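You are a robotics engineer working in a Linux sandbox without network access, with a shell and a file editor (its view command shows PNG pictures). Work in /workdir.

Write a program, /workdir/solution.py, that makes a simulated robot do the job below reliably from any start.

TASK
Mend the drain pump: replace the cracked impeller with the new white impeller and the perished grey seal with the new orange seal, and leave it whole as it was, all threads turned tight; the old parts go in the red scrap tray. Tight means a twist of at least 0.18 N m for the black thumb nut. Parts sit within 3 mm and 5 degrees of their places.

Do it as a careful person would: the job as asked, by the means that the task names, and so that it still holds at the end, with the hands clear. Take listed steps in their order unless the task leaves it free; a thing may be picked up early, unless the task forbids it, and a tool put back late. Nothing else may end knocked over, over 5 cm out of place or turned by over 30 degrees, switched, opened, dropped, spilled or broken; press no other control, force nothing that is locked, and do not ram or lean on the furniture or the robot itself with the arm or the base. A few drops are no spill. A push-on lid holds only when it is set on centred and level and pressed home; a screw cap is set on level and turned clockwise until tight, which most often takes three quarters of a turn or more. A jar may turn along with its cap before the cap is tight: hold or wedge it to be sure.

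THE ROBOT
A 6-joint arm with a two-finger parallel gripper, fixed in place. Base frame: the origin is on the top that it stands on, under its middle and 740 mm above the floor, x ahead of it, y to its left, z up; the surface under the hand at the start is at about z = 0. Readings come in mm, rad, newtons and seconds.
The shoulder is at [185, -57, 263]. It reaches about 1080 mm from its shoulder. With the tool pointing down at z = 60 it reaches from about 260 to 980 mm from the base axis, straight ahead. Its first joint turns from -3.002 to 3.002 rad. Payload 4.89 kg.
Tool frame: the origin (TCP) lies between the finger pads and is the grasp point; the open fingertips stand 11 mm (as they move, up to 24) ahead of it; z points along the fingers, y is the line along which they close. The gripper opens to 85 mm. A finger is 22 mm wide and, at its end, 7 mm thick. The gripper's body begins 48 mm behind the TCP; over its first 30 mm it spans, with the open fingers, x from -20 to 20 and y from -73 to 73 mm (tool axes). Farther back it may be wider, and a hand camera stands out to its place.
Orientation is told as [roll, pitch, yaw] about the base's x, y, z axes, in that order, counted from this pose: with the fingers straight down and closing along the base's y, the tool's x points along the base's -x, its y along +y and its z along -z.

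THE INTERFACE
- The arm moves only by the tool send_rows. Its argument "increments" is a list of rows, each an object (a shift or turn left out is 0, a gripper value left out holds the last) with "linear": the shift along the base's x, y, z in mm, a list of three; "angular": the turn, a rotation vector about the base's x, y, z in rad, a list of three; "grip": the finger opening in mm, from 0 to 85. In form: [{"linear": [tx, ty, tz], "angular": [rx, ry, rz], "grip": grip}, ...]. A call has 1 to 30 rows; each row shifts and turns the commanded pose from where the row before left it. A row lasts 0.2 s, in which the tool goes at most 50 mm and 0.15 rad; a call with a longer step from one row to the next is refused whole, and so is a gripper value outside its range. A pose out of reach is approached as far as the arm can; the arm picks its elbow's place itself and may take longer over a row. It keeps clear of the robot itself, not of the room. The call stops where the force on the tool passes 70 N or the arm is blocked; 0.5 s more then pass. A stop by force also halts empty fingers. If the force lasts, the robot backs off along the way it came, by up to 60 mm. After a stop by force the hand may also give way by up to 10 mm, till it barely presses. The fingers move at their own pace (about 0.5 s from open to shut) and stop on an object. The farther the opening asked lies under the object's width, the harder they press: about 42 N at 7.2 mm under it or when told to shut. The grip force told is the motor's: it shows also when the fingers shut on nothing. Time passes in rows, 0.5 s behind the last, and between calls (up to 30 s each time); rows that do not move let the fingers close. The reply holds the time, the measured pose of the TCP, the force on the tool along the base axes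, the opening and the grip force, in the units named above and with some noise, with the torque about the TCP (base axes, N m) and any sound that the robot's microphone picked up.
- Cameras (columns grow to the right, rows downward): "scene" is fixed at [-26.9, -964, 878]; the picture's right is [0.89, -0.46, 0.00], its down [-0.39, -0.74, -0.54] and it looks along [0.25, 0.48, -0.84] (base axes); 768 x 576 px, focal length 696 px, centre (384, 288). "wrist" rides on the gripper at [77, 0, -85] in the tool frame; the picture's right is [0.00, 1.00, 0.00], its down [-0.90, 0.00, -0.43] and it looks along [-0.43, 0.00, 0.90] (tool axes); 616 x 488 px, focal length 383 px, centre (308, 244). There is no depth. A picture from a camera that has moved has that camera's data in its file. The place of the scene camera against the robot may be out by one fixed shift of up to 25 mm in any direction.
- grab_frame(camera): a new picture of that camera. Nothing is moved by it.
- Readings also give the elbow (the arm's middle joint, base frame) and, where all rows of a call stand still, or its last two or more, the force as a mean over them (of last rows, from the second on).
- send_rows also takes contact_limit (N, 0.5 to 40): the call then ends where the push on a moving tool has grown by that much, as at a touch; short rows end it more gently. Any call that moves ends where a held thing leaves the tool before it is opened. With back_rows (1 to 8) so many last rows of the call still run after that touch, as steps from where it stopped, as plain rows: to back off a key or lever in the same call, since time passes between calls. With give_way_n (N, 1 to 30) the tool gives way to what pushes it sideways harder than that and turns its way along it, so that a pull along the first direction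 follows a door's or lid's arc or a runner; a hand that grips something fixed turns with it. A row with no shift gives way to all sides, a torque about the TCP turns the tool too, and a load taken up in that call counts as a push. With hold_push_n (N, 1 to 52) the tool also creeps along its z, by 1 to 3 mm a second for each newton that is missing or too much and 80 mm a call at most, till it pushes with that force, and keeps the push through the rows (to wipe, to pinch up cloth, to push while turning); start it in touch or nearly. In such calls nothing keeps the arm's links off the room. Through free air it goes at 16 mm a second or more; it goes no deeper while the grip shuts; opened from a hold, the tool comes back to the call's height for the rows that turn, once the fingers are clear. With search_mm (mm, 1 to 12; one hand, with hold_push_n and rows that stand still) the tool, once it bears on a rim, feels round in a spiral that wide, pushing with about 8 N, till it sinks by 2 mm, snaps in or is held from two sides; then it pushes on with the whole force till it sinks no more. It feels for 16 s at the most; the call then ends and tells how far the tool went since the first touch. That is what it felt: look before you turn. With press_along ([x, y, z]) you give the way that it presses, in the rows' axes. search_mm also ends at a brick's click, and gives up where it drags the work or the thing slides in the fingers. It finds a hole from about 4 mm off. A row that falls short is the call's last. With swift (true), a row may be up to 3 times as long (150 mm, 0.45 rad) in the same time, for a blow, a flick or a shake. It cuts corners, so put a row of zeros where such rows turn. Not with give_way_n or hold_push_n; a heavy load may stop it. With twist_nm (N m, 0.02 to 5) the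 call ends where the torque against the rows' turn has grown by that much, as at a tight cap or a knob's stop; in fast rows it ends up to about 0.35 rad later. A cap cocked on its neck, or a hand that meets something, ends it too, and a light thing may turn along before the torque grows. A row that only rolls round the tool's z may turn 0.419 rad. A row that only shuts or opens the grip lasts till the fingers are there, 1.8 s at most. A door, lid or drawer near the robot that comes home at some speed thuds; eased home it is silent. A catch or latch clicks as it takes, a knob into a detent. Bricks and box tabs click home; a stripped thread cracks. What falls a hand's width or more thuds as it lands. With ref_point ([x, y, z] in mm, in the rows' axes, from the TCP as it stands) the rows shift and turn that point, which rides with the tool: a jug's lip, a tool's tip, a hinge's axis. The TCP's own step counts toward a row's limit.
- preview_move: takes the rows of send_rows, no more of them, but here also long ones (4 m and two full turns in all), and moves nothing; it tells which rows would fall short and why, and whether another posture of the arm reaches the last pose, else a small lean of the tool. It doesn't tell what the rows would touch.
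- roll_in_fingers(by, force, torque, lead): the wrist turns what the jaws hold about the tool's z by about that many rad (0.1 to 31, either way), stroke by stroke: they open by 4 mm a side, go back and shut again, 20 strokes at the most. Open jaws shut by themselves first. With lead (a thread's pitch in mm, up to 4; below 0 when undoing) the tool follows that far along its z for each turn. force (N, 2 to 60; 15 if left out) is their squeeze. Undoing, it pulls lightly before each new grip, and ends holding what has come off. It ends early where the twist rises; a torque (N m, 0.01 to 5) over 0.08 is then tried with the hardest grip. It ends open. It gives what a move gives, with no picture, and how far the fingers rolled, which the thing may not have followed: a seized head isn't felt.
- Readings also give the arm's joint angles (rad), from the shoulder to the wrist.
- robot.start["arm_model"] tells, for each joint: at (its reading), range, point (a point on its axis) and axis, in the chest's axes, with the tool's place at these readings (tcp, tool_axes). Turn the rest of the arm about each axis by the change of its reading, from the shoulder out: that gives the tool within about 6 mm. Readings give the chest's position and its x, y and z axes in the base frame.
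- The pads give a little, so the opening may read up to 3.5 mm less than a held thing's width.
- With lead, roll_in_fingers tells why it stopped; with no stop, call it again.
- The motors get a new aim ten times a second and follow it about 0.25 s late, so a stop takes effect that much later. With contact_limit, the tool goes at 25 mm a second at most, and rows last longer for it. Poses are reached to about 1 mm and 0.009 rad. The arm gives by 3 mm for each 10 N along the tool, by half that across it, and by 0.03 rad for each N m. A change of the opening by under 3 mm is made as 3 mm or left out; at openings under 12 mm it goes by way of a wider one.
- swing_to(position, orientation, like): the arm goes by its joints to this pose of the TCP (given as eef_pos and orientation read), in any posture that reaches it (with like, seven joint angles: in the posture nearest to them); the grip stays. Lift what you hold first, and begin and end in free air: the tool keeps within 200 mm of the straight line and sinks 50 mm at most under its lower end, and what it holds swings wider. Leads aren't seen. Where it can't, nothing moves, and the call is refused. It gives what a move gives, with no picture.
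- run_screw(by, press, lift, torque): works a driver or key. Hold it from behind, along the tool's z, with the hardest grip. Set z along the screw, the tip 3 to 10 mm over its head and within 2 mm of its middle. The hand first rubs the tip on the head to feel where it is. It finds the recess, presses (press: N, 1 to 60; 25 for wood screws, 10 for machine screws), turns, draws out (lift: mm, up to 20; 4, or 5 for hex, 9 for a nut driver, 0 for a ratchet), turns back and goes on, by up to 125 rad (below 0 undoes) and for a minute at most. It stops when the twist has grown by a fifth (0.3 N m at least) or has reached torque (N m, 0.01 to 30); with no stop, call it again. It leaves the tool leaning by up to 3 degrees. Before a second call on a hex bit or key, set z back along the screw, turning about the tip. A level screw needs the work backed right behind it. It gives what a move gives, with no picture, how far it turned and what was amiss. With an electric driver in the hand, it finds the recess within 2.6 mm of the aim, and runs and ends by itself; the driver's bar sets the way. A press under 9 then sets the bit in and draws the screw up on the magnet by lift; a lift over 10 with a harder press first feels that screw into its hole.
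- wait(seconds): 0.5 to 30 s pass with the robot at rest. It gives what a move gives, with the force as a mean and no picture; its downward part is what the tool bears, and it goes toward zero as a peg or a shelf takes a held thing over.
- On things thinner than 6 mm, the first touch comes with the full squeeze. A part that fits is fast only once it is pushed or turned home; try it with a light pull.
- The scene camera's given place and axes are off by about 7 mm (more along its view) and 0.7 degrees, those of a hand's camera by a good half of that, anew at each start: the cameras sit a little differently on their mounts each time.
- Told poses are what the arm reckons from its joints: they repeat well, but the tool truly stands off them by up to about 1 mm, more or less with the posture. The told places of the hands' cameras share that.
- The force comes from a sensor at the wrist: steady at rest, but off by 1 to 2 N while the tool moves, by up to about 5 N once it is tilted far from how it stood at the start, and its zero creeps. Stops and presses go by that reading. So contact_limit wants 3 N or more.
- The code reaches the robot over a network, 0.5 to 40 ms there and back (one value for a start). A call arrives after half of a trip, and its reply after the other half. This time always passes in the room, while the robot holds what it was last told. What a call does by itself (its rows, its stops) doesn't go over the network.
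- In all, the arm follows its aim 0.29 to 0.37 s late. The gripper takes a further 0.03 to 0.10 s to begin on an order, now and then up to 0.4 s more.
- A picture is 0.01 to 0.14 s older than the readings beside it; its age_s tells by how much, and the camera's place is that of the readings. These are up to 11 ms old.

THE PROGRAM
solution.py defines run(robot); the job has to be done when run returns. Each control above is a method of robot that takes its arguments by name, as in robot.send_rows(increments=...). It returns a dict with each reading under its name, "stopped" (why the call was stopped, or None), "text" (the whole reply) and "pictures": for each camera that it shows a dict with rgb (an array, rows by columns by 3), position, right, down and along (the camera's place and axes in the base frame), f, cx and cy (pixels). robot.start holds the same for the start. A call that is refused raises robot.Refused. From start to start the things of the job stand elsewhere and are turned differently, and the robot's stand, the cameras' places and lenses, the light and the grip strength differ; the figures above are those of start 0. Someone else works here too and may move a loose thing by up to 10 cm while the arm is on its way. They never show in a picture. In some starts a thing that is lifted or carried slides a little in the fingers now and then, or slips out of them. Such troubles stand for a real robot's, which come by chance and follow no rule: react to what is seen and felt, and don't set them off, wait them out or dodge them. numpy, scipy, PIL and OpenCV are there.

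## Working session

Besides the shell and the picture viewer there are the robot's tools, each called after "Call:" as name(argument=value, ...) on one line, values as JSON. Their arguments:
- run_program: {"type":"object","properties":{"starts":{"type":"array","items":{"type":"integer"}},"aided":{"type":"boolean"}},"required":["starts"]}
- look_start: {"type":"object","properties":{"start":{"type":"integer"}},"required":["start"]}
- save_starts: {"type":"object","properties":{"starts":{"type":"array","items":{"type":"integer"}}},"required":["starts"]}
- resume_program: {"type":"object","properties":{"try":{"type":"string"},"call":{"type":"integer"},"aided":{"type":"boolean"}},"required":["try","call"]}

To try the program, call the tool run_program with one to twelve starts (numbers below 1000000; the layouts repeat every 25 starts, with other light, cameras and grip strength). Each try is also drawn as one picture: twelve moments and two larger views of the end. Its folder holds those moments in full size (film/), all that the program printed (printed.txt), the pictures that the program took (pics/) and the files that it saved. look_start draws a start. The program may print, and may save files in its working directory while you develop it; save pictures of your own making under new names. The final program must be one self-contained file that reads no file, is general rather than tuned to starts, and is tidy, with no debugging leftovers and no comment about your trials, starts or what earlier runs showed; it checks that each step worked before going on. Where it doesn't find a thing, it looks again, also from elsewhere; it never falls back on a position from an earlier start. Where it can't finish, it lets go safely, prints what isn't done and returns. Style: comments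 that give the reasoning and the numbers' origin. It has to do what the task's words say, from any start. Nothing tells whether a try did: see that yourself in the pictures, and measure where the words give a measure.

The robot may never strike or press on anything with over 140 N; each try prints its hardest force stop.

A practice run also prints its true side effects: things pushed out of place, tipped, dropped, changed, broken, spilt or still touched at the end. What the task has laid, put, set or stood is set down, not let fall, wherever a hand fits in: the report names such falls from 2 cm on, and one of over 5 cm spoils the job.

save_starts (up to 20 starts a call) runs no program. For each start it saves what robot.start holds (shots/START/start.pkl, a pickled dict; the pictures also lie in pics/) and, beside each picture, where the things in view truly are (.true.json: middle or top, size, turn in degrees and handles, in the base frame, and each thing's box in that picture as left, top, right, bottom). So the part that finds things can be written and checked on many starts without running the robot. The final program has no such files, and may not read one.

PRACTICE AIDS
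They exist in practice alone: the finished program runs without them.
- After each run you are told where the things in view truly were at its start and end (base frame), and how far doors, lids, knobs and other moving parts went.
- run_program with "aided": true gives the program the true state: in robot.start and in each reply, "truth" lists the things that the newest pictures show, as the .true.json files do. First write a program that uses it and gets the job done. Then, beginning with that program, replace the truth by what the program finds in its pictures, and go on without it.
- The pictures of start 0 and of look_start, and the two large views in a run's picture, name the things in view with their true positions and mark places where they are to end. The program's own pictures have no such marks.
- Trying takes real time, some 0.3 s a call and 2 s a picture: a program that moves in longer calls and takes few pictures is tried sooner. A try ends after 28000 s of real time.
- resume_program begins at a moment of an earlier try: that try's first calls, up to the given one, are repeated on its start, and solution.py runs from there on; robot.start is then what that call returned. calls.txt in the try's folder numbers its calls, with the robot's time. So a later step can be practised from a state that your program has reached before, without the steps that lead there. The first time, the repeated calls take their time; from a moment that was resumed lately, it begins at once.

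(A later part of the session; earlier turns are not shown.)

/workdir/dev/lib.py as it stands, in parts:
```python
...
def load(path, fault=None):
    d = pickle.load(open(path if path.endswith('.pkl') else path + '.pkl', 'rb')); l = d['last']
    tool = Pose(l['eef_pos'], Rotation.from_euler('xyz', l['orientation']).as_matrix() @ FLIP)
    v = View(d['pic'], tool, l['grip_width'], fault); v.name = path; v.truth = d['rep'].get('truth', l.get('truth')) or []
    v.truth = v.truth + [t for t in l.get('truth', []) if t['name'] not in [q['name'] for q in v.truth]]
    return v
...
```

```bash
cd /workdir; ls; ls src dev; cat src/a_head.py src/b_fit.py src/c_models.py
```

```text
dev
pics
runs
shots
solution.py
src
start0
dev:
ba.py
base.py
c1.py
e1.py
e10.py
e11.py
e2.py
e3.py
e4.py
e5.py
e6.py
e7.py
e8.py
e9.py
faults.pkl
lib.py
mont.py
show.sh
t1.py
t2.py
t3.py
t4.py

src:
a_head.py
b_fit.py
c_models.py
import math

import cv2
import numpy as np
from scipy.spatial.transform import Rotation

PI = math.pi
UP = np.array([0.0, 0.0, 1.0])
FLIP = np.diag([-1.0, 1.0, -1.0])  # the tool's axes at orientation [0, 0, 0]


def wrap(angle, period=2 * PI):
    return (angle + period / 2) % period - period / 2


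def turn(vector):
    return Rotation.from_rotvec(vector).as_matrix()


def rotvec(axes):
    return Rotation.from_matrix(axes).as_rotvec()


def unit(v):
    return v / (np.linalg.norm(v, axis=-1, keepdims=True) + 1e-12)


class Pose:
    """A place and three axes (the columns of R)."""

    def __init__(self, p, R=np.eye(3)):
        self.p, self.R = np.array(p, float), R

    def __call__(self, points):
        return np.asarray(points, float) @ self.R.T + self.p

    def __mul__(self, other):
        return Pose(self(other.p), self.R @ other.R)

    def inverse(self):
        return Pose(-self.R.T @ self.p, self.R.T)

    def moved(self, step):
        """Shifted by step[:3] and turned on the spot by step[3:], in the outer axes."""
        return Pose(self.p + step[:3], turn(step[3:]) @ self.R)

    def raised(self, dz):
        return Pose(self.p + dz * UP, self.R)

    def at_height(self, z):
        return self.raised(z - self.p[2])

    @property
    def yaw(self):
        return math.atan2(-self.R[0, 1], self.R[1, 1])

    @property
    def lean(self):
        return math.acos(min(1.0, abs(self.R[2, 2])))


def upright(xy, z, yaw=0.0):
    return Pose([xy[0], xy[1], z], turn(yaw * UP))


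def hand(xy, z, yaw, pitch=0.0):
    """The tool pointing down, pitched about the line along which it closes."""
    return Pose([xy[0], xy[1], z], turn(yaw * UP) @ turn([0, pitch, 0]) @ FLIP)


class Shape:
    """A thing's visible edges, and the convex solids that hide edges behind them."""

    def __init__(self):
        self.points, self.tangents = np.zeros((0, 3)), np.zeros((0, 3))
        self.rods, self.solids = [], []

    def edge(self, points, tangents):
        self.points = np.vstack([self.points, points])
        self.tangents = np.vstack([self.tangents, np.broadcast_to(tangents, points.shape)])
        return self

    def line(self, a, b):
        a, b = np.array(a, float), np.array(b, float)
        n = max(2, int(np.linalg.norm(b - a) / 3))
        return self.edge(a + np.outer(np.linspace(0, 1, n + 2)[1:-1], b - a), unit(b - a))

    def circle(self, radius, z, at=Pose([0, 0, 0])):
        out = compass(max(16, int(3 * radius)))
        return self.edge(at(radius * out + z * UP), np.cross(UP, out) @ at.R.T)

    def solid(self, outline, z0, z1, at=Pose([0, 0, 0])):
        corners = np.array([[c[0], c[1], 0.0] for c in outline])
        normals = unit(np.cross(np.roll(corners, -1, 0) - corners, UP))
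        normals *= np.sign(normals[0] @ (corners[0] - corners.mean(0)))
        levels = np.r_[np.sum(normals * corners, 1), z1, -z0]
        normals = np.vstack([normals, UP, -UP]) @ at.R.T
        self.solids.append((normals, levels + normals @ at.p))
        return self

    def block(self, outline, z0, z1, rims=None):
        for z in (z0, z1) if rims is None else rims:
            for a, b in zip(outline, outline[1:] + outline[:1]):
                self.line([*a, z], [*b, z])
        return self.solid(outline, z0, z1)

    def rod(self, radius, z0, z1, at=Pose([0, 0, 0]), rims=None):
        for z in (z0, z1) if rims is None else rims:
            self.circle(radius, z, at)
        self.rods.append((radius, z0, z1, at))
        return self.solid(radius * compass(24), z0, z1, at)

    def tube(self, inner, outer, z0, z1):
        self.rods.append((outer, z0, z1, Pose([0, 0, 0])))
        out = compass(24)
        for a, b in zip(out, np.roll(out, 1, 0)):
            self.solid([(inner + 0.3) * a, outer * a, outer * b, (inner + 0.3) * b], z0, z1)
        return self.circle(inner, z0).circle(inner, z1).circle(outer, z0).circle(outer, z1)

    def plus(self, other, at=Pose([0, 0, 0]), edges=True):
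        """A new shape: this one with another fixed to it."""
        both = Shape().edge(self.points, self.tangents)
        both.rods = list(self.rods)
        both.solids = self.solids + [(n @ at.R.T, d + n @ at.R.T @ at.p) for n, d in other.solids]
        if edges:
            both.edge(at(other.points), other.tangents @ at.R.T)
            both.rods += [(r, z0, z1, at * own) for r, z0, z1, own in other.rods]
        return both

    def edges_from(self, eye):
        """All edges, with the rods' outlines as an eye at this place sees them."""
        seen = Shape().edge(self.points, self.tangents)
        for radius, z0, z1, at in self.rods:
            x, y, _ = at.inverse()(eye)
            if math.hypot(x, y) > 2 * radius and z1 - z0 > 6:
                for side in (-1, 1):
                    angle = math.atan2(y, x) + side * math.acos(radius / math.hypot(x, y))
                    foot = radius * np.array([math.cos(angle), math.sin(angle), 0])
                    seen.line(at(foot + z0 * UP), at(foot + z1 * UP))
        return seen.points, seen.tangents

    def hides(self, points, eye):
        """Which points have one of the solids between them and the eye."""
        hidden = np.zeros(len(points), bool)
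        for normals, levels in self.solids:
            # Shrunk by 0.15 mm, so that a solid doesn't hide its own front edges.
            gap = levels - 0.15 - points @ normals.T
            rate = (eye - points) @ normals.T
            t = gap / np.where(np.abs(rate) < 1e-9, 1e-9, rate)
            enter = np.where(rate < 0, t, 0).max(1)
            leave = np.where(rate >= 0, t, 1).min(1)
            hidden |= enter < leave
        return hidden


def compass(n):
    angles = np.arange(n) * 2 * PI / n
    return np.stack([np.cos(angles), np.sin(angles), 0 * angles], 1)


def rectangle(x0, x1, y0, y1):
    return [(x0, y0), (x1, y0), (x1, y1), (x0, y1)]


def tip_ahead(opening):
    """How far the fingertips stand ahead of the TCP: they swing on links 57.5 mm long."""
    return math.sqrt(57.5 ** 2 - (37 - (85.4 - opening) / 2) ** 2) - 33


def fingers(opening):
    """The gripper in the tool's frame, 2 mm too large so that its edges aren't matched."""
    shape, tip = Shape(), tip_ahead(opening)
    for side in (-1, 1):
        pad = side * (opening / 2 - 2)
        shape.solid(rectangle(-13, 13, pad, pad + side * 12), tip - 40, tip + 2)
        shape.solid(rectangle(-15, 15, pad, pad + side * 21), tip - 50, tip - 16)
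        shape.solid(rectangle(-21, 21, pad, side * 75), tip - 80, tip - 36)
    return shape.solid(rectangle(-22, 22, -75, 75), -110, -46)


class View:
    """One picture, with the camera's place corrected by what calibration has found."""

    def __init__(self, picture, tool=None, opening=85.0, fault=None):
        self.rgb = picture['rgb'].astype(np.float32)
        self.told = Pose(picture['position'],
                         Rotation.from_matrix(np.array([picture['right'], picture['down'], picture['along']]).T).as_matrix())
        self.f, self.centre = picture['f'], np.array([picture['cx'], picture['cy']]) - 0.5
        self.tool, self.opening = tool, opening
        self.fault = np.zeros(6) if fault is None else fault
        self.blockers = Shape() if tool is None else Shape().plus(fingers(opening), tool, False)
        # The power lifts the dark parts, so that black on grey still makes an edge.
        self.tone = cv2.GaussianBlur((self.rgb / 255) ** 0.7, (0, 0), 0.6)
        self.grain = {}

    def camera(self, fault=None):
        fault = self.fault if fault is None else fault
        return self.told * Pose(fault[:3], turn(fault[3:6]))

    def project(self, points, fault=None):
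        local = self.camera(fault).inverse()(points)
        return self.centre + self.f * local[..., :2] / np.maximum(local[..., 2:], 1.0)

    def inside(self, pixels, margin=3):
        size = np.array(self.rgb.shape[1::-1])
        return np.all((pixels > margin) & (pixels < size - 1 - margin), -1)

    def outline(self, shape, pose):
        """The shape's edges in view: points in its own frame, pixels and normals there."""
        eye = self.camera().p
        points, tangents = shape.edges_from(pose.inverse()(eye))
        pixels = self.project(pose(points))
        ahead = self.project(pose(points + 0.5 * tangents)) - pixels
        length = np.linalg.norm(ahead, axis=1)
        keep = (self.inside(pixels) & (length > 0.25 * length.max())
                & ~shape.hides(points, pose.inverse()(eye)) & ~self.blockers.hides(pose(points), eye))
        return points[keep], pixels[keep], unit(ahead[keep])[:, ::-1] * [1, -1]

    def nearest_edges(self, pixels, normals, reach):
        """Along each normal, the offset in pixels and the strength of the likeliest edge."""
        steps = np.arange(-reach - 1, reach + 1.1, 0.5)
        profile = 0
        for aside in (-1.2, 0, 1.2):
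            spots = (pixels + aside * normals[:, ::-1] * [1, -1])[:, None] + normals[:, None] * steps[:, None]
            profile = profile + sample(self.tone, spots) / 3
        slope = np.linalg.norm(profile[:, 2:] - profile[:, :-2], axis=2)
        left, middle, right = slope[:, :-2], slope[:, 1:-1], slope[:, 2:]
        merit = np.where((middle >= left) & (middle > right), np.sqrt(middle), 0) * np.exp(-(steps[2:-2] / reach) ** 2)
        pick = np.arange(len(pixels)), merit.argmax(1)
        bend = np.minimum(left[pick] - 2 * middle[pick] + right[pick], -1e-6)
        offsets = steps[2:-2][pick[1]] + np.clip(0.25 * (left[pick] - right[pick]) / bend, -0.25, 0.25)
        return offsets, np.where(merit[pick] > 0, middle[pick], 0)

    def edge_field(self, blur):
        """Edge strength by direction (as the doubled angle), spread over some pixels."""
        if blur not in self.grain:
            gx, gy = (cv2.Sobel(self.tone, cv2.CV_32F, *d) / 8 for d in ((1, 0), (0, 1)))
            field = np.dstack([(gx * gx - gy * gy).sum(2), (2 * gx * gy).sum(2)])
            field /= np.linalg.norm(field, axis=2, keepdims=True) + CLEAR_EDGE ** 2
            self.grain[blur] = cv2.GaussianBlur(field, (0, 0), blur)
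        return self.grain[blur]


CLEAR_EDGE = 0.025  # step in tone per pixel; the cameras' grain stays under half of it


def sample(image, pixels):
    pixels = pixels.astype(np.float32)
    return cv2.remap(image, pixels[..., 0], pixels[..., 1], cv2.INTER_LINEAR)


def slide(view, shape, pose, span, turns=(0.0,)):
    """The best match when the shape is slid over its plane by up to span and turned."""
    scale = view.f / np.linalg.norm(view.camera().p - pose.p)
    step = max(1.5 / scale, span / 14)
    field = view.edge_field(round(max(1.0, 0.6 * step * scale), 1))
    shifts = np.arange(-math.ceil(span / step), math.ceil(span / step) + 1) * step
    shifts = np.array([[x, y, 0] for x in shifts for y in shifts])
    best = (-1.0, pose)
    for angle in turns:
        turned = pose.moved([0, 0, 0, 0, 0, angle])
        points, _, normals = view.outline(shape, turned)
        if len(points) < 12:
            continue
        every = max(1, len(points) // 200)
        points, (nx, ny) = points[::every], normals[::every].T
        seen = sample(field, view.project(turned(points) + shifts[:, None]))
        scores = (seen[..., 0] * (nx * nx - ny * ny) + seen[..., 1] * 2 * nx * ny).mean(1)
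        if scores.max() > best[0]:
            best = (scores.max(), Pose(turned.p + shifts[scores.argmax()], turned.R))
    return best


def solve(matches, pose, freedom, fault, trust):
    """Robust least squares of edge offsets over the pose and the camera's fault.

    freedom and trust hold how far each of their numbers may be expected to go; 0 fixes it.
    """
    spread = np.r_[freedom, trust]
    free = np.flatnonzero(spread)

    def offsets(x):
        moved = pose.moved(x[:6])
        return np.concatenate([np.sum((view.project(moved(points), fault + x[6:]) - pixels) * normals, 1)
                               for view, points, pixels, normals, _ in matches])

    strength = np.concatenate([m[4] for m in matches])
    x = np.zeros(len(spread))
    first = offsets(x)
    slopes = np.stack([(offsets(1e-3 * spread[i] * np.eye(len(x))[i]) - first) / 1e-3 for i in free], 1)
    known = (np.r_[np.zeros(6), fault] / np.where(spread > 0, spread, 1))[free]
    step = np.zeros(len(free))
    for _ in range(8):
        left = first + slopes @ step
        width = max(0.35, 1.5 * np.median(np.abs(left[strength > 0.3])) if strength.max() > 0.3 else 1)
        weights = strength / (1 + (left / width) ** 2) / width ** 2
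        step = -np.linalg.solve(slopes.T * weights @ slopes + np.eye(len(free)), slopes.T * weights @ first + known)
    x[free] = step * spread[free]
    return pose.moved(x[:6]), fault + x[6:]


def match(view, shape, pose, reach):
    points, pixels, normals = view.outline(shape, pose)
    if len(points) == 0:
        return view, points, pixels, normals, np.zeros(0)
    offsets, strength = view.nearest_edges(pixels, normals, reach)
    return view, points, pixels + normals * offsets[:, None], normals, strength ** 2 / (strength ** 2 + CLEAR_EDGE ** 2)


ON_TOP = (5, 5, 0, 0, 0, 0.1)  # a thing on a level top can only slide and turn
NO_FAULT = np.zeros(6)


def fit(views, shape, pose, freedom=ON_TOP, trust=NO_FAULT, reaches=(4, 3, 2, 2, 1.5)):
    """Draws the shape onto the pictures' edges. Gives the pose and the share of edges met."""
    fault = views[0].fault
    for reach in reaches:
        matches = [match(view, shape, pose, reach) for view in views]
        if sum(len(m[1]) for m in matches) < 12:
            return pose, 0.0
        pose, fault = solve(matches, pose, freedom, fault, trust)
        for view in views:
            view.fault = fault
    return pose, float(np.mean([agreement(view, shape, pose) for view in views]))


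def agreement(view, shape, pose):
    """The share of the shape's edges that the picture shows within a pixel."""
    points, pixels, normals = view.outline(shape, pose)
    if len(points) < 12:
        return 0.0
    offsets, strength = view.nearest_edges(pixels, normals, 2)
    return float(np.mean((np.abs(offsets) < 1) & (strength > 0.7 * CLEAR_EDGE)))


# The parts as measured in the wrist camera's pictures, in mm. Each has its origin in the middle
# of its underside, save the motor, whose heights count from the table. The studs lie along the
# pump's x, the outlet points along its -y.
BOARD, FLANGE, EAR, STUD_TOP, STUD_X = 9.0, 75.0, 117.0, 131.0, 54.0
IMPELLER_SEAT = 88.0


def make_motor():
    shape = Shape().block(rectangle(-84.9, 84.9, -59.8, 59.8), BOARD, 23)
    half = [(68, -14), (68, 14), (22, 40), (-22, 40)]
    shape.block(half + [(-x, -y) for x, y in half], 70, 73.8)
    shape.solid(rectangle(-28, 28, -53, -20), 25, 62).solid(rectangle(-33, 33, -25, 25), 21, 70)
    shape.rod(22.7, FLANGE, 84.8, rims=[84.8])
    for x in (-STUD_X, STUD_X):
        shape.rod(2.8, FLANGE, 129.5, Pose([x, 0, 0]), rims=[129.5])
    return shape


def make_chamber():
    shape = Shape().rod(33.1, 0, 39.8).rod(15.1, 42, 69.8, rims=[69.8]).circle(12.2, 69.8)
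    for side in (-1, 1):
        ear = [(side * 34, -12), (side * 66.2, -12), (side * 66.2, 12), (side * 34, 12)]
        shape.solid(ear, 35, 41.8).circle(4.1, 41.8, Pose([side * STUD_X, 0, 0]))
        for z in (35, 41.8):
            for a, b in zip(ear, ear[1:]):
                shape.line([*a, z], [*b, z])
    outlet = Pose([0, 0, 24.8], turn([PI / 2, 0, 0]))
    return shape.rod(10.1, 33, 54, outlet, rims=[]).solid(11 * compass(24), 54, 59, outlet).circle(9.7, 60.1, outlet)


def make_impeller():
    shape = Shape().rod(19.1, 0, 1.8, rims=[1.8]).rod(7.55, 1.8, 22.7, rims=[22.7]).circle(6.3, 24.7)
    vane = Shape().solid(rectangle(7, 18.7, -1.2, 1.2), 2, 12.4)
    for y in (-1.2, 1.2):
        vane.line([7.5, y, 12.4], [18.7, y, 12.4]).line([18.7, y, 2.6], [18.7, y, 12.4])
    for k in range(4):
        shape = shape.plus(vane, upright((0, 0), 0, k * PI / 2))
    return shape


def make_tray():
    shape = Shape()
    for wall in (0, 2.4):
        for side in (-1, 1):
            shape.line([-62, side * (60 - wall), 27.1], [62, side * (60 - wall), 27.1])
            shape.line([side * (75 - wall), -47, 27.1], [side * (75 - wall), 47, 27.1])
    return shape


MOTOR, CHAMBER, IMPELLER, TRAY = make_motor(), make_chamber(), make_impeller(), make_tray()
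NUT = Shape().rod(13.55, 7.3, 16.6).circle(3.1, 18).solid(8 * compass(12), 0, 7)
SEAL = Shape().tube(23.3, 27.85, 1.6, 11.4)
```

```bash
cd /workdir; cat dev/c1.py; cat dev/lib.py; cat dev/ba.py
```

```text
import math, pickle, time
import numpy as np, cv2
from scipy.spatial.transform import Rotation
T0 = time.time()
FLIP = np.diag([-1.0, 1.0, -1.0])
def wrap(a, period=2 * math.pi):
    return (a + period / 2) % period - period / 2
def turn(v):
    return Rotation.from_rotvec(v).as_matrix()
def rotvec(R):
    return Rotation.from_matrix(R).as_rotvec()
def rz(a):
    return turn([0, 0, a])
def tool_axes(yaw, tilt=0.0):
    return rz(yaw) @ turn([0, tilt, 0]) @ FLIP
def yaw_of(R):
    return math.atan2(-R[0, 1], R[1, 1])
class Arm:
    def __init__(self, robot):
        self.robot = robot
        self.read = robot.start
        model = robot.start['arm_model']
        self.hub = np.array(model['point'][0][:2])
        self.side = abs((np.array(model['tcp']) - model['point'][0]) @ np.array(model['axis'][1]))
        self.aim, self.aim_axes = self.p, self.axes
    @property
    def p(self):
        return np.array(self.read['eef_pos'], float)
    @property
    def axes(self):
        return Rotation.from_euler('xyz', self.read['orientation']).as_matrix() @ FLIP
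    def heading(self, p, axes):
        x, y = (np.asarray(p) - 142 * axes[:, 2])[:2] - self.hub
        return math.atan2(y, x) - math.asin(min(1.0, self.side / math.hypot(x, y)))
    def roll_at(self, p, axes):
        return wrap(self.heading(p, axes) - yaw_of(axes))
    def path(self, p, axes, step=48.0):
        a, b = self.aim[:2] - self.hub, np.asarray(p[:2]) - self.hub
        a0 = math.atan2(a[1], a[0]); da = wrap(math.atan2(b[1], b[0]) - a0)
        y0 = yaw_of(self.aim_axes)
        dy = wrap(self.heading(p, axes) - self.heading(self.aim, self.aim_axes)) - self.roll_at(p, axes) + self.roll_at(self.aim, self.aim_axes)
        l0, l1 = (rotvec(rz(-yaw_of(R)) @ R @ FLIP) for R in (self.aim_axes, axes))
        ra, rb = np.linalg.norm(a), np.linalg.norm(b)
        far = math.hypot(math.hypot(rb - ra, da * max(ra, rb)), p[2] - self.aim[2])
        n = max(1, math.ceil(max(far / step, math.hypot(dy, np.linalg.norm(l1 - l0)) / 0.14)))
        rows, q0, R0 = [], self.aim, self.aim_axes
        for s in np.arange(1, n + 1) / n:
            r, az = ra + s * (rb - ra), a0 + s * da
            q = np.array([self.hub[0] + r * math.cos(az), self.hub[1] + r * math.sin(az), self.aim[2] + s * (p[2] - self.aim[2])])
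            R = rz(y0 + s * dy) @ turn(l0 + s * (l1 - l0)) @ FLIP
            rows.append({'linear': (q - q0).tolist(), 'angular': rotvec(R @ R0.T).tolist()})
            q0, R0 = q, R
        return rows
    def send(self, rows, **kw):
        for i in range(0, len(rows), 30):
            part = rows[i:i + 30]
            self.read = self.robot.send_rows(increments=part, **kw)
            for row in part:
                self.aim = self.aim + row.get('linear', 0)
                self.aim_axes = turn(row.get('angular', [0, 0, 0])) @ self.aim_axes
            r = self.read
            short = [v for k, v in r.items() if 'out of reach' in k]
            print('t=%.1f w%.0f' % (r['clock'], time.time() - T0), r['eef_pos'], np.round(self.p - self.aim, 1), np.round(rotvec(self.axes @ self.aim_axes.T), 3), 'j7', r['joint angles'][6], round(self.roll_at(self.p, self.axes), 3), r['stopped'], short)
            if r['stopped'] or short:
                self.aim, self.aim_axes = self.p, self.axes
                return False
        return True
    def go(self, p, axes):
        return self.send(self.path(np.array(p, float), axes) + [{}])
    def pic(self, name, cam='wrist'):
        rep = self.robot.grab_frame(camera=cam)
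        pickle.dump({'pic': rep['pictures'][cam], 'rep': {k: v for k, v in rep.items() if k != 'pictures'}, 'last': {k: v for k, v in self.read.items() if k != 'pictures'}}, open(name + '.pkl', 'wb'))
        cv2.imwrite(name + '.png', rep['pictures'][cam]['rgb'][:, :, ::-1])
        return rep
    def look(self, target, yaw, tilt, dist, name):
        R = tool_axes(yaw, tilt)
        cam = np.array(target, float) - R @ np.array([-0.4314, 0, 0.9021]) * dist
        self.go(cam - R @ np.array([77, 0, -85.0]), R)
        return self.pic(name)
def run(robot):
    print('wall', time.time() % 10000)
    a = Arm(robot)
    th = {t['name']: t for t in robot.start['truth']}
    C = np.array(th['pump motor']['centre'][:2]); Y = math.radians(th['pump motor']['yaw'])
    a.go([*a.p[:2], 400], a.axes)
    ys = sorted([Y + math.pi / 2, Y - math.pi / 2], key=lambda y: abs(a.roll_at([*C, 0], tool_axes(y))))
    th.update({t['name']: t for t in a.look([*C, 9], ys[0], 0.445, 520, 'over')['truth']})
    h = a.heading([*C, 0], tool_axes(0))
    for k, (j, z) in enumerate([(-2.4, 260), (-0.8, 240), (0.8, 290), (2.4, 240)]):
        a.go([*C, z], tool_axes(h - j)); a.pic('cal%d' % k)
    th.update({t['name']: t for t in a.look([*C, 9], ys[0], 0.445, 330, 'cal4')['truth']})
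    for n, name, z in [('imp', 'new white impeller', 110), ('seal', 'new orange seal', 110), ('tray', 'tray', 160)]:
        if name not in th: print('missing', name); continue
        q = np.array(th[name].get('centre', th[name].get('top'))[:2])
        h = a.heading([*q, 0], tool_axes(0))
        a.go([*a.p[:2], max(200, a.p[2])], a.aim_axes)
        for j in np.arange(-3, 3.1, 0.75):
            rows = a.path(np.array([*q, 47.0]), tool_axes(h - j))
        y = Y + math.pi / 2
        if abs(a.roll_at([*q, 0], tool_axes(y))) > 2.9: y = h + 2.8 * np.sign(wrap(y - h))
        a.go([*q, 200], tool_axes(y))
        if n == 'imp':
            for j in np.arange(-2.8, 2.9, 0.7):
                rows = a.path(np.array([*q, 200.0]), tool_axes(h - j))
                tot = np.sum([r['angular'] for r in rows], 0)
                rep = robot.preview_move(increments=[{'angular': tot.tolist()}, {'linear': [0, 0, -153]}])
                print(round(j, 1), {k: v for k, v in rep.items() if k not in ('truth', 'text')})
        a.go([*q, z], tool_axes(y)); a.pic(n)
    print('wall', time.time() % 10000)
import sys, pickle, glob, json, os
src = ''.join(open(f).read() for f in sorted(glob.glob('/workdir/src/[a-e]_*.py')))
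exec(compile(src, 'src', 'exec'))
np.set_printoptions(precision=2, suppress=True, linewidth=200)
def load(path, fault=None):
    d = pickle.load(open(path if path.endswith('.pkl') else path + '.pkl', 'rb')); l = d['last']
    tool = Pose(l['eef_pos'], Rotation.from_euler('xyz', l['orientation']).as_matrix() @ FLIP)
    v = View(d['pic'], tool, l['grip_width'], fault); v.name = path; v.truth = d['rep'].get('truth', l.get('truth')) or []
    v.truth = v.truth + [t for t in l.get('truth', []) if t['name'] not in [q['name'] for q in v.truth]]
    return v
def tpose(v, name, z=None):
    t = [t for t in v.truth if name in t['name']][0]
    c = t.get('centre', t.get('top'))
    return upright(c, t['foot_top_z'][0] if z is None else z, math.radians(t['yaw']))
def draw(v, items, sc=3, crop=True, gamma=0.6):
    im = cv2.resize((255 * (v.rgb / 255) ** gamma).astype(np.uint8)[:, :, ::-1], None, fx=sc, fy=sc, interpolation=cv2.INTER_CUBIC)
    allp = []
    for shape, pose in items:
        pts, px, n = v.outline(shape, pose)
        if not len(pts): continue
        off, st = v.nearest_edges(px, n, 2); allp.append(px)
        for p, o, s in zip(px, off, st):
            col = (0, 255, 0) if abs(o) < 1 and s > 0.7 * CLEAR_EDGE else (0, 0, 255)
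            cv2.circle(im, tuple(np.round(((p + 0.5) * sc - 0.5) * 8).astype(int)), 10, col, -1, cv2.LINE_AA, 3)
    if crop and allp:
        a = np.vstack(allp); lo = np.maximum(a.min(0) - 12, 0) * sc; hi = (a.max(0) + 12) * sc
        im = im[int(lo[1]):int(hi[1]), int(lo[0]):int(hi[0])]
    return im
def sheet(ims, cols, out='/tmp/m.png', maxw=1600):
    h = max(i.shape[0] for i in ims); w = max(i.shape[1] for i in ims)
    M = np.zeros(((len(ims) + cols - 1) // cols * h, cols * w, 3), np.uint8)
    for k, i in enumerate(ims): M[k // cols * h:k // cols * h + i.shape[0], k % cols * w:k % cols * w + i.shape[1]] = i
    if M.shape[1] > maxw: M = cv2.resize(M, None, fx=maxw / M.shape[1], fy=maxw / M.shape[1], interpolation=cv2.INTER_AREA)
    cv2.imwrite(out, M)
exec(open('/workdir/dev/lib.py').read())
def outline_idx(v, shape, pose):
    eye = v.camera().p
    points, tangents = shape.edges_from(pose.inverse()(eye))
    pts, px, n = v.outline(shape, pose)
    idx = [int(np.argmin(np.abs(points - p).sum(1))) for p in pts]
    return np.array(idx, int), px, n, len(points)
def ba(groups, build, D, fixed, trust, iters=(4,3,2,2,2,1.5,1.5), prior=1.5):
    """groups: list of dict(fault, items=[dict(views, key, pose, freedom)])"""
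    names = [k for k in D if k not in fixed]; D0 = dict(D)
    for reach in iters:
        S = build(D); Sp = {}
        for k in names:
            for e in (1e-3, -1e-3):
                q = build({**D, k: D[k] + e})
                if all(len(q[a].edges_from(np.array([300,200,500.]))[0]) == len(S[a].edges_from(np.array([300,200,500.]))[0]) for a in S): Sp[k] = (q, e); break
        cols = len(names); 
        for g in groups:
            g['c'] = cols; cols += 6
            for it in g['items']: it['c'] = cols; cols += 6
        J = []; r = []; w = []; pr = np.zeros(cols); sg = np.zeros(cols); sg[:len(names)] = prior; pr[:len(names)] = [D[k] - D0[k] for k in names]
        for g in groups:
            sg[g['c']:g['c'] + 6] = trust; pr[g['c']:g['c'] + 6] = g['fault']
            for it in g['items']:
                sg[it['c']:it['c'] + 6] = it['freedom']; P = it['pose']; sh = S[it['key']]
                for v in it['views']:
                    v.fault = g['fault']
                    idx, px, n, tot = outline_idx(v, sh, P)
                    if len(idx) < 12: continue
                    off, st = v.nearest_edges(px, n, reach); tgt = px + n * off[:, None]
                    eye = P.inverse()(v.camera().p); pts = sh.edges_from(eye)[0][idx]
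                    f = lambda pts, P, fl: np.sum((v.project(P(pts), fl) - tgt) * n, 1)
                    r0 = f(pts, P, g['fault']); Jv = np.zeros((len(idx), cols))
                    for i, k in enumerate(names):
                        if k in Sp:
                            pp = Sp[k][0][it['key']].edges_from(eye)[0]
                            if len(pp) == tot: Jv[:, i] = (f(pp[idx], P, g['fault']) - r0) / Sp[k][1]
                    for i in range(6): Jv[:, g['c'] + i] = (f(pts, P, g['fault'] + 1e-5 * np.eye(6)[i]) - r0) / 1e-5
                    for i in range(6): Jv[:, it['c'] + i] = (f(pts, P.moved(1e-5 * np.eye(6)[i]), g['fault']) - r0) / 1e-5
                    J.append(Jv); r.append(r0); w.append(st ** 2 / (st ** 2 + CLEAR_EDGE ** 2))
        J = np.vstack(J) * sg; r = np.concatenate(r); w = np.concatenate(w); x = np.zeros(cols)
        for _ in range(8):
            left = r + J @ x; wd = max(0.3, 1.5 * np.median(np.abs(left[w > .3]))); ww = w / (1 + (left / wd) ** 2) / wd ** 2 / 4
            H = J.T * ww @ J + np.eye(cols); x = -np.linalg.solve(H, J.T * ww @ r + pr / np.where(sg > 0, sg, 1))
        x *= sg; sd = np.sqrt(np.diag(np.linalg.inv(H))) * sg
        for i, k in enumerate(names): D[k] += x[i]
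        for g in groups:
            g['fault'] = g['fault'] + x[g['c']:g['c'] + 6]
            for it in g['items']:
                it['pose'] = it['pose'].moved(x[it['c']:it['c'] + 6])
                for v in it['views']: v.fault = g['fault']
        print('reach', reach, 'n', len(r), 'median', round(float(np.median(np.abs(left[w > .3]))), 3))
    print(' '.join('%s=%.2f(%.2f)' % (k, D[k], sd[i]) for i, k in enumerate(names)))
    return D
def calib(vs, shape, P, TRUST=np.array([6,6,6,.015,.015,.015])):
    ms = []
    for v in vs:
        sc, q = slide(v, shape, P, 20, (-.03, 0, .03)); pts, px, n = v.outline(shape, q); ms.append((v, pts, px, n, np.ones(len(pts))))
    P, fault = solve(ms, P, (20,20,0,0,0,.1), np.zeros(6), TRUST)
    for v in vs: v.fault = fault
    P, ag = fit(vs, shape, P, trust=TRUST, reaches=(6,5,4,3,3,2,2,1.5))
    return P, ag
```

```bash
cd /workdir; ls runs; ls runs/017_start1; ls shots/3 shots/3/pics; cat dev/mont.py; python3 dev/mont.py /tmp/m.png 3 0.85 runs/017_start{1,4,6,12,14,22}/over.png
```

```text
002_start1
004_start0
005_start0
006_start0
007_start0
008_start0
009_start0
010_start0
011_start0
012_start0
013_start0
014_start0
015_start0
016_start0
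017_start1
017_start12
017_start14
017_start22
017_start4
017_start6
cal0.pkl
cal0.png
cal1.pkl
cal1.png
cal2.pkl
cal2.png
cal3.pkl
cal3.png
cal4.pkl
cal4.png
calls.txt
film
film.png
imp.pkl
imp.png
over.pkl
over.png
pics
printed.txt
seal.pkl
seal.png
solution.py
tray.pkl
tray.png
shots/3:
pics
start.pkl

shots/3/pics:
000_scene.json
000_scene.png
000_scene.true.json
000_wrist.json
000_wrist.png
000_wrist.true.json
import sys, cv2, numpy as np
# usage: mont.py out cols scale file[:x0,y0,x1,y1][:r] ...
out, cols, sc = sys.argv[1], int(sys.argv[2]), float(sys.argv[3])
ims = []
for a in sys.argv[4:]:
    parts = a.split(':')
    im = cv2.imread(parts[0])
    for q in parts[1:]:
        if q == 'r': im = im[::-1, ::-1]
        elif q == 'g': im = (255 * (im / 255.) ** 0.55).astype(np.uint8)
        else:
            x0, y0, x1, y1 = map(int, q.split(',')); im = im[y0:y1, x0:x1]
    ims.append(cv2.resize(np.ascontiguousarray(im), None, fx=sc, fy=sc, interpolation=cv2.INTER_CUBIC if sc > 1 else cv2.INTER_AREA))
h = max(i.shape[0] for i in ims); w = max(i.shape[1] for i in ims)
rows = (len(ims) + cols - 1) // cols
M = np.zeros((rows * h, cols * w, 3), np.uint8)
for k, i in enumerate(ims):
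    M[k // cols * h:k // cols * h + i.shape[0], k % cols * w:k % cols * w + i.shape[1]] = i
cv2.imwrite(out, M)
```

View /tmp/m.png

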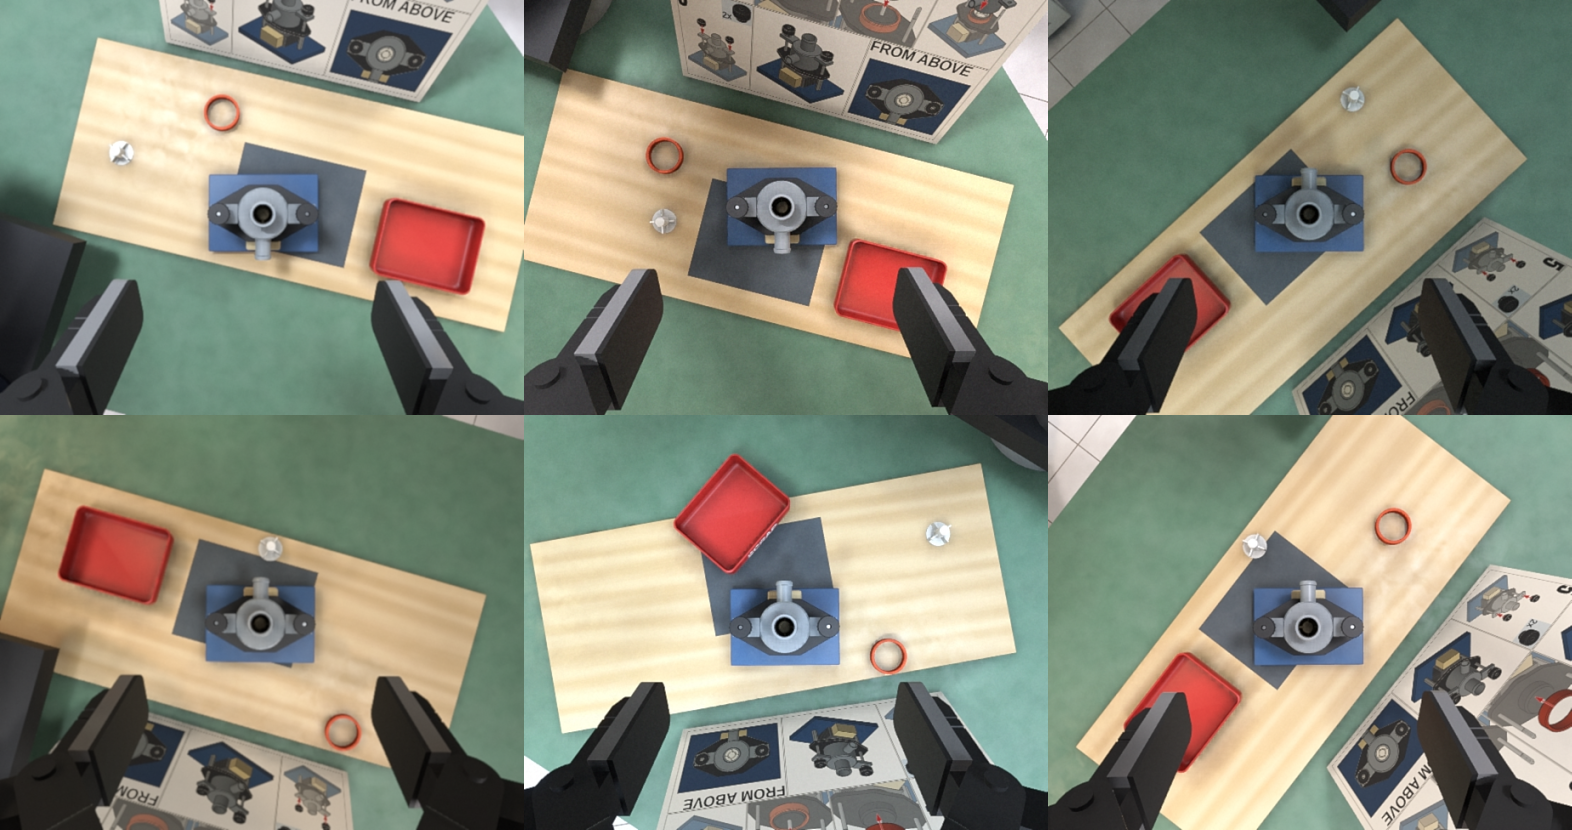

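View /workdir/start0/pics/000_scene.png

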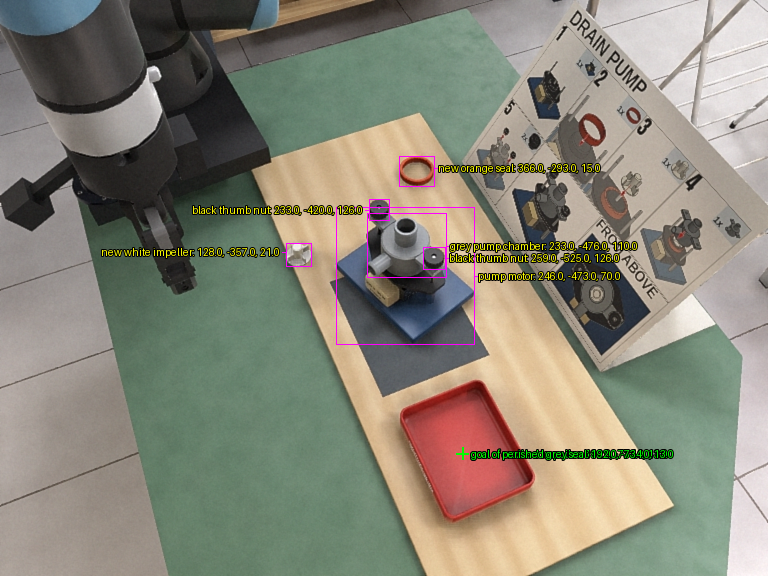

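```bash
cd /workdir; python3 dev/mont.py /tmp/m.png 5 0.42 $(for i in $(seq 0 24); do echo shots/$i/pics/000_scene.png; done); python3 dev/mont.py /tmp/m2.png 5 0.5 $(for i in $(seq 0 24); do echo shots/$i/pics/000_wrist.png; done); cat shots/3/pics/000_scene.true.json | head -c 2500; python3 - <<'E'
import pickle,json,numpy as np
for i in range(25):
    s=pickle.load(open(f'/workdir/shots/{i}/start.pkl','rb'))
    t=json.load(open(f'/workdir/shots/{i}/pics/000_scene.true.json'))
    t=t if isinstance(t,list) else t.get('things',t)
    d={q['name']:q for q in t}
    def c(n):
        for k in d:
            if n in k: return np.round(d[k].get('centre',d[k].get('top'))[:2]).astype(int).tolist()
    print(i,np.round(s['eef_pos']).astype(int),'cam',np.round(s['pictures']['scene']['position']).astype(int),'pump',c('motor'),'imp',c('new white'),'seal',c('orange'),'tray',c('tray'))
E
```

```text
{"time_s": 0.0, "things": [{"name": "pump motor", "centre": [266.0, -504.0, 70.0], "size": [170.0, 120.0, 122.0], "yaw": -108.0, "tilt": 0, "foot_top_z": [9.0, 131.0], "box": [316, 288, 420, 377]}, {"name": "new orange seal", "centre": [340.0, -340.0, 15.0], "size": [56.0, 56.0, 12.0], "yaw": -110.0, "tilt": 0, "foot_top_z": [9.0, 21.0], "box": [311, 265, 339, 288]}, {"name": "grey pump chamber", "centre": [253.0, -500.0, 110.0], "size": [132.0, 93.0, 70.0], "yaw": -108.0, "tilt": 0, "foot_top_z": [75.0, 145.0], "box": [336, 276, 394, 324]}, {"name": "new white impeller", "centre": [190.0, -361.0, 21.0], "size": [38.0, 38.0, 24.0], "yaw": -116.0, "tilt": 0, "foot_top_z": [9.0, 34.0], "box": [273, 315, 294, 333]}, {"name": "black thumb nut", "centre": [283.0, -452.0, 126.0], "size": [27.0, 27.0, 18.0], "yaw": -108.0, "tilt": 0, "foot_top_z": [117.0, 135.0], "box": [342, 266, 358, 281]},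 {"name": "black thumb nut", "centre": [250.0, -555.0, 126.0], "size": [27.0, 27.0, 18.0], "yaw": -108.0, "tilt": 0, "foot_top_z": [117.0, 135.0], "box": [377, 299, 393, 315]}, {"name": "tray", "top": [216.0, -738.0, 13.0], "size": [144.0, 114.0], "yaw": -94.0}]}0 [ -39 -537  360] cam [ -27 -964  878] pump [246, -473] imp [128, -357] seal [366, -293] tray [192, -734]
1 [ 458 -330  327] cam [   36 -1097   648] pump [267, -441] imp [286, -195] seal [396, -329] tray [298, -694]
2 [-191 -752  380] cam [ -65 -992  906] pump [292, -550] imp [215, -262] seal [335, -393] tray [240, -754]
3 [-258 -732  431] cam [ -544 -1121  1088] pump [266, -504] imp [190, -361] seal [340, -340] tray [216, -738]
4 [523 296 328] cam [ 658 -162  344] pump [224, 478] imp [309, 310] seal [212, 278] tray [285, 676]
5 [ 170 -441  418] cam [-108   41  630] pump [295, -431] imp [242, -281] seal [323, -270] tray [299, -641]
6 [ 251 -586  353] cam [ -228 -1034   481] pump [304, -432] imp [218, -256] seal [358, -267] tray [270, -693]
7 [  97 -588  356] cam [   6 -933  825] pump [291, -440] imp [166, -534] seal [325, -283] tray [253, -703]
8 [ 215 -403  394] cam [-211 -916  806] pump [238, -534] imp [143, -309] seal [322, -377] tray [155, -746]
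9 [ 353 -453  323] cam [ -304 -1196   982] pump [328, -571] imp [174, -344] seal [357, -416] tray [199, -771]
10 [ 106 -533  390] cam [  -99 -1136   614] pump [232, -447] imp [400, -210] seal [368, -440] tray [211, -691]
11 [-167 -758  390] cam [ -290 -1383   916] pump [266, -472] imp [123, -332] seal [249, -310] tray [167, -683]
12 [ 276 -372  392] cam [  665 -1217   979] pump [260, -481] imp [380, -464] seal [129, -652] tray [302, -238]
13 [  80 -487  401] cam [ -165 -1112  1107] pump [279, -423] imp [133, -392] seal [371, -241] tray [226, -691]
14 [ 347 -492  383] cam [ 450 -820  687] pump [536, -176] imp [281, -46] seal [490, -13] tray [431, -337]
15 [ -26 -560  339] cam [ -133 -1002   773] pump [167, -511] imp [174, -244] seal [320, -468] tray [175, -702]
16 [ 506 -244  366] cam [ 518 -793  861] pump [550, -291] imp [450, -405] seal [423, -89] tray [586, -503]
17 [ 177 -589  420] cam [  154 -1066   746] pump [346, -428] imp [319, -199] seal [419, -228] tray [297, -689]
18 [ 507 -297  340] cam [ -62 -955  736] pump [325, -405] imp [296, -192] seal [410, -201] tray [275, -672]
19 [ 129 -416  379] cam [    9 -1199   612] pump [322, -537] imp [211, -377] seal [403, -336] tray [275, -747]
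20 [ 488 -322  418] cam [ -6 171 584] pump [294, -434] imp [145, -518] seal [306, -228] tray [242, -628]
21 [-136 -764  337] cam [-186 -956  829] pump [325, -413] imp [155, -445] seal [338, -198] tray [255, -664]
22 [  24 -549  343] cam [  81 -970  831] pump [352, -441] imp [202, -406] seal [342, -235] tray [301, -668]
23 [ 482 -394  340] cam [ -285 -1176   907] pump [262, -445] imp [306, -154] seal [359, -282] tray [192, -641]
24 [ 137 -516  364] cam [  2  86 651] pump [289, -543] imp [141, -550] seal [408, -333] tray [205, -750]
```

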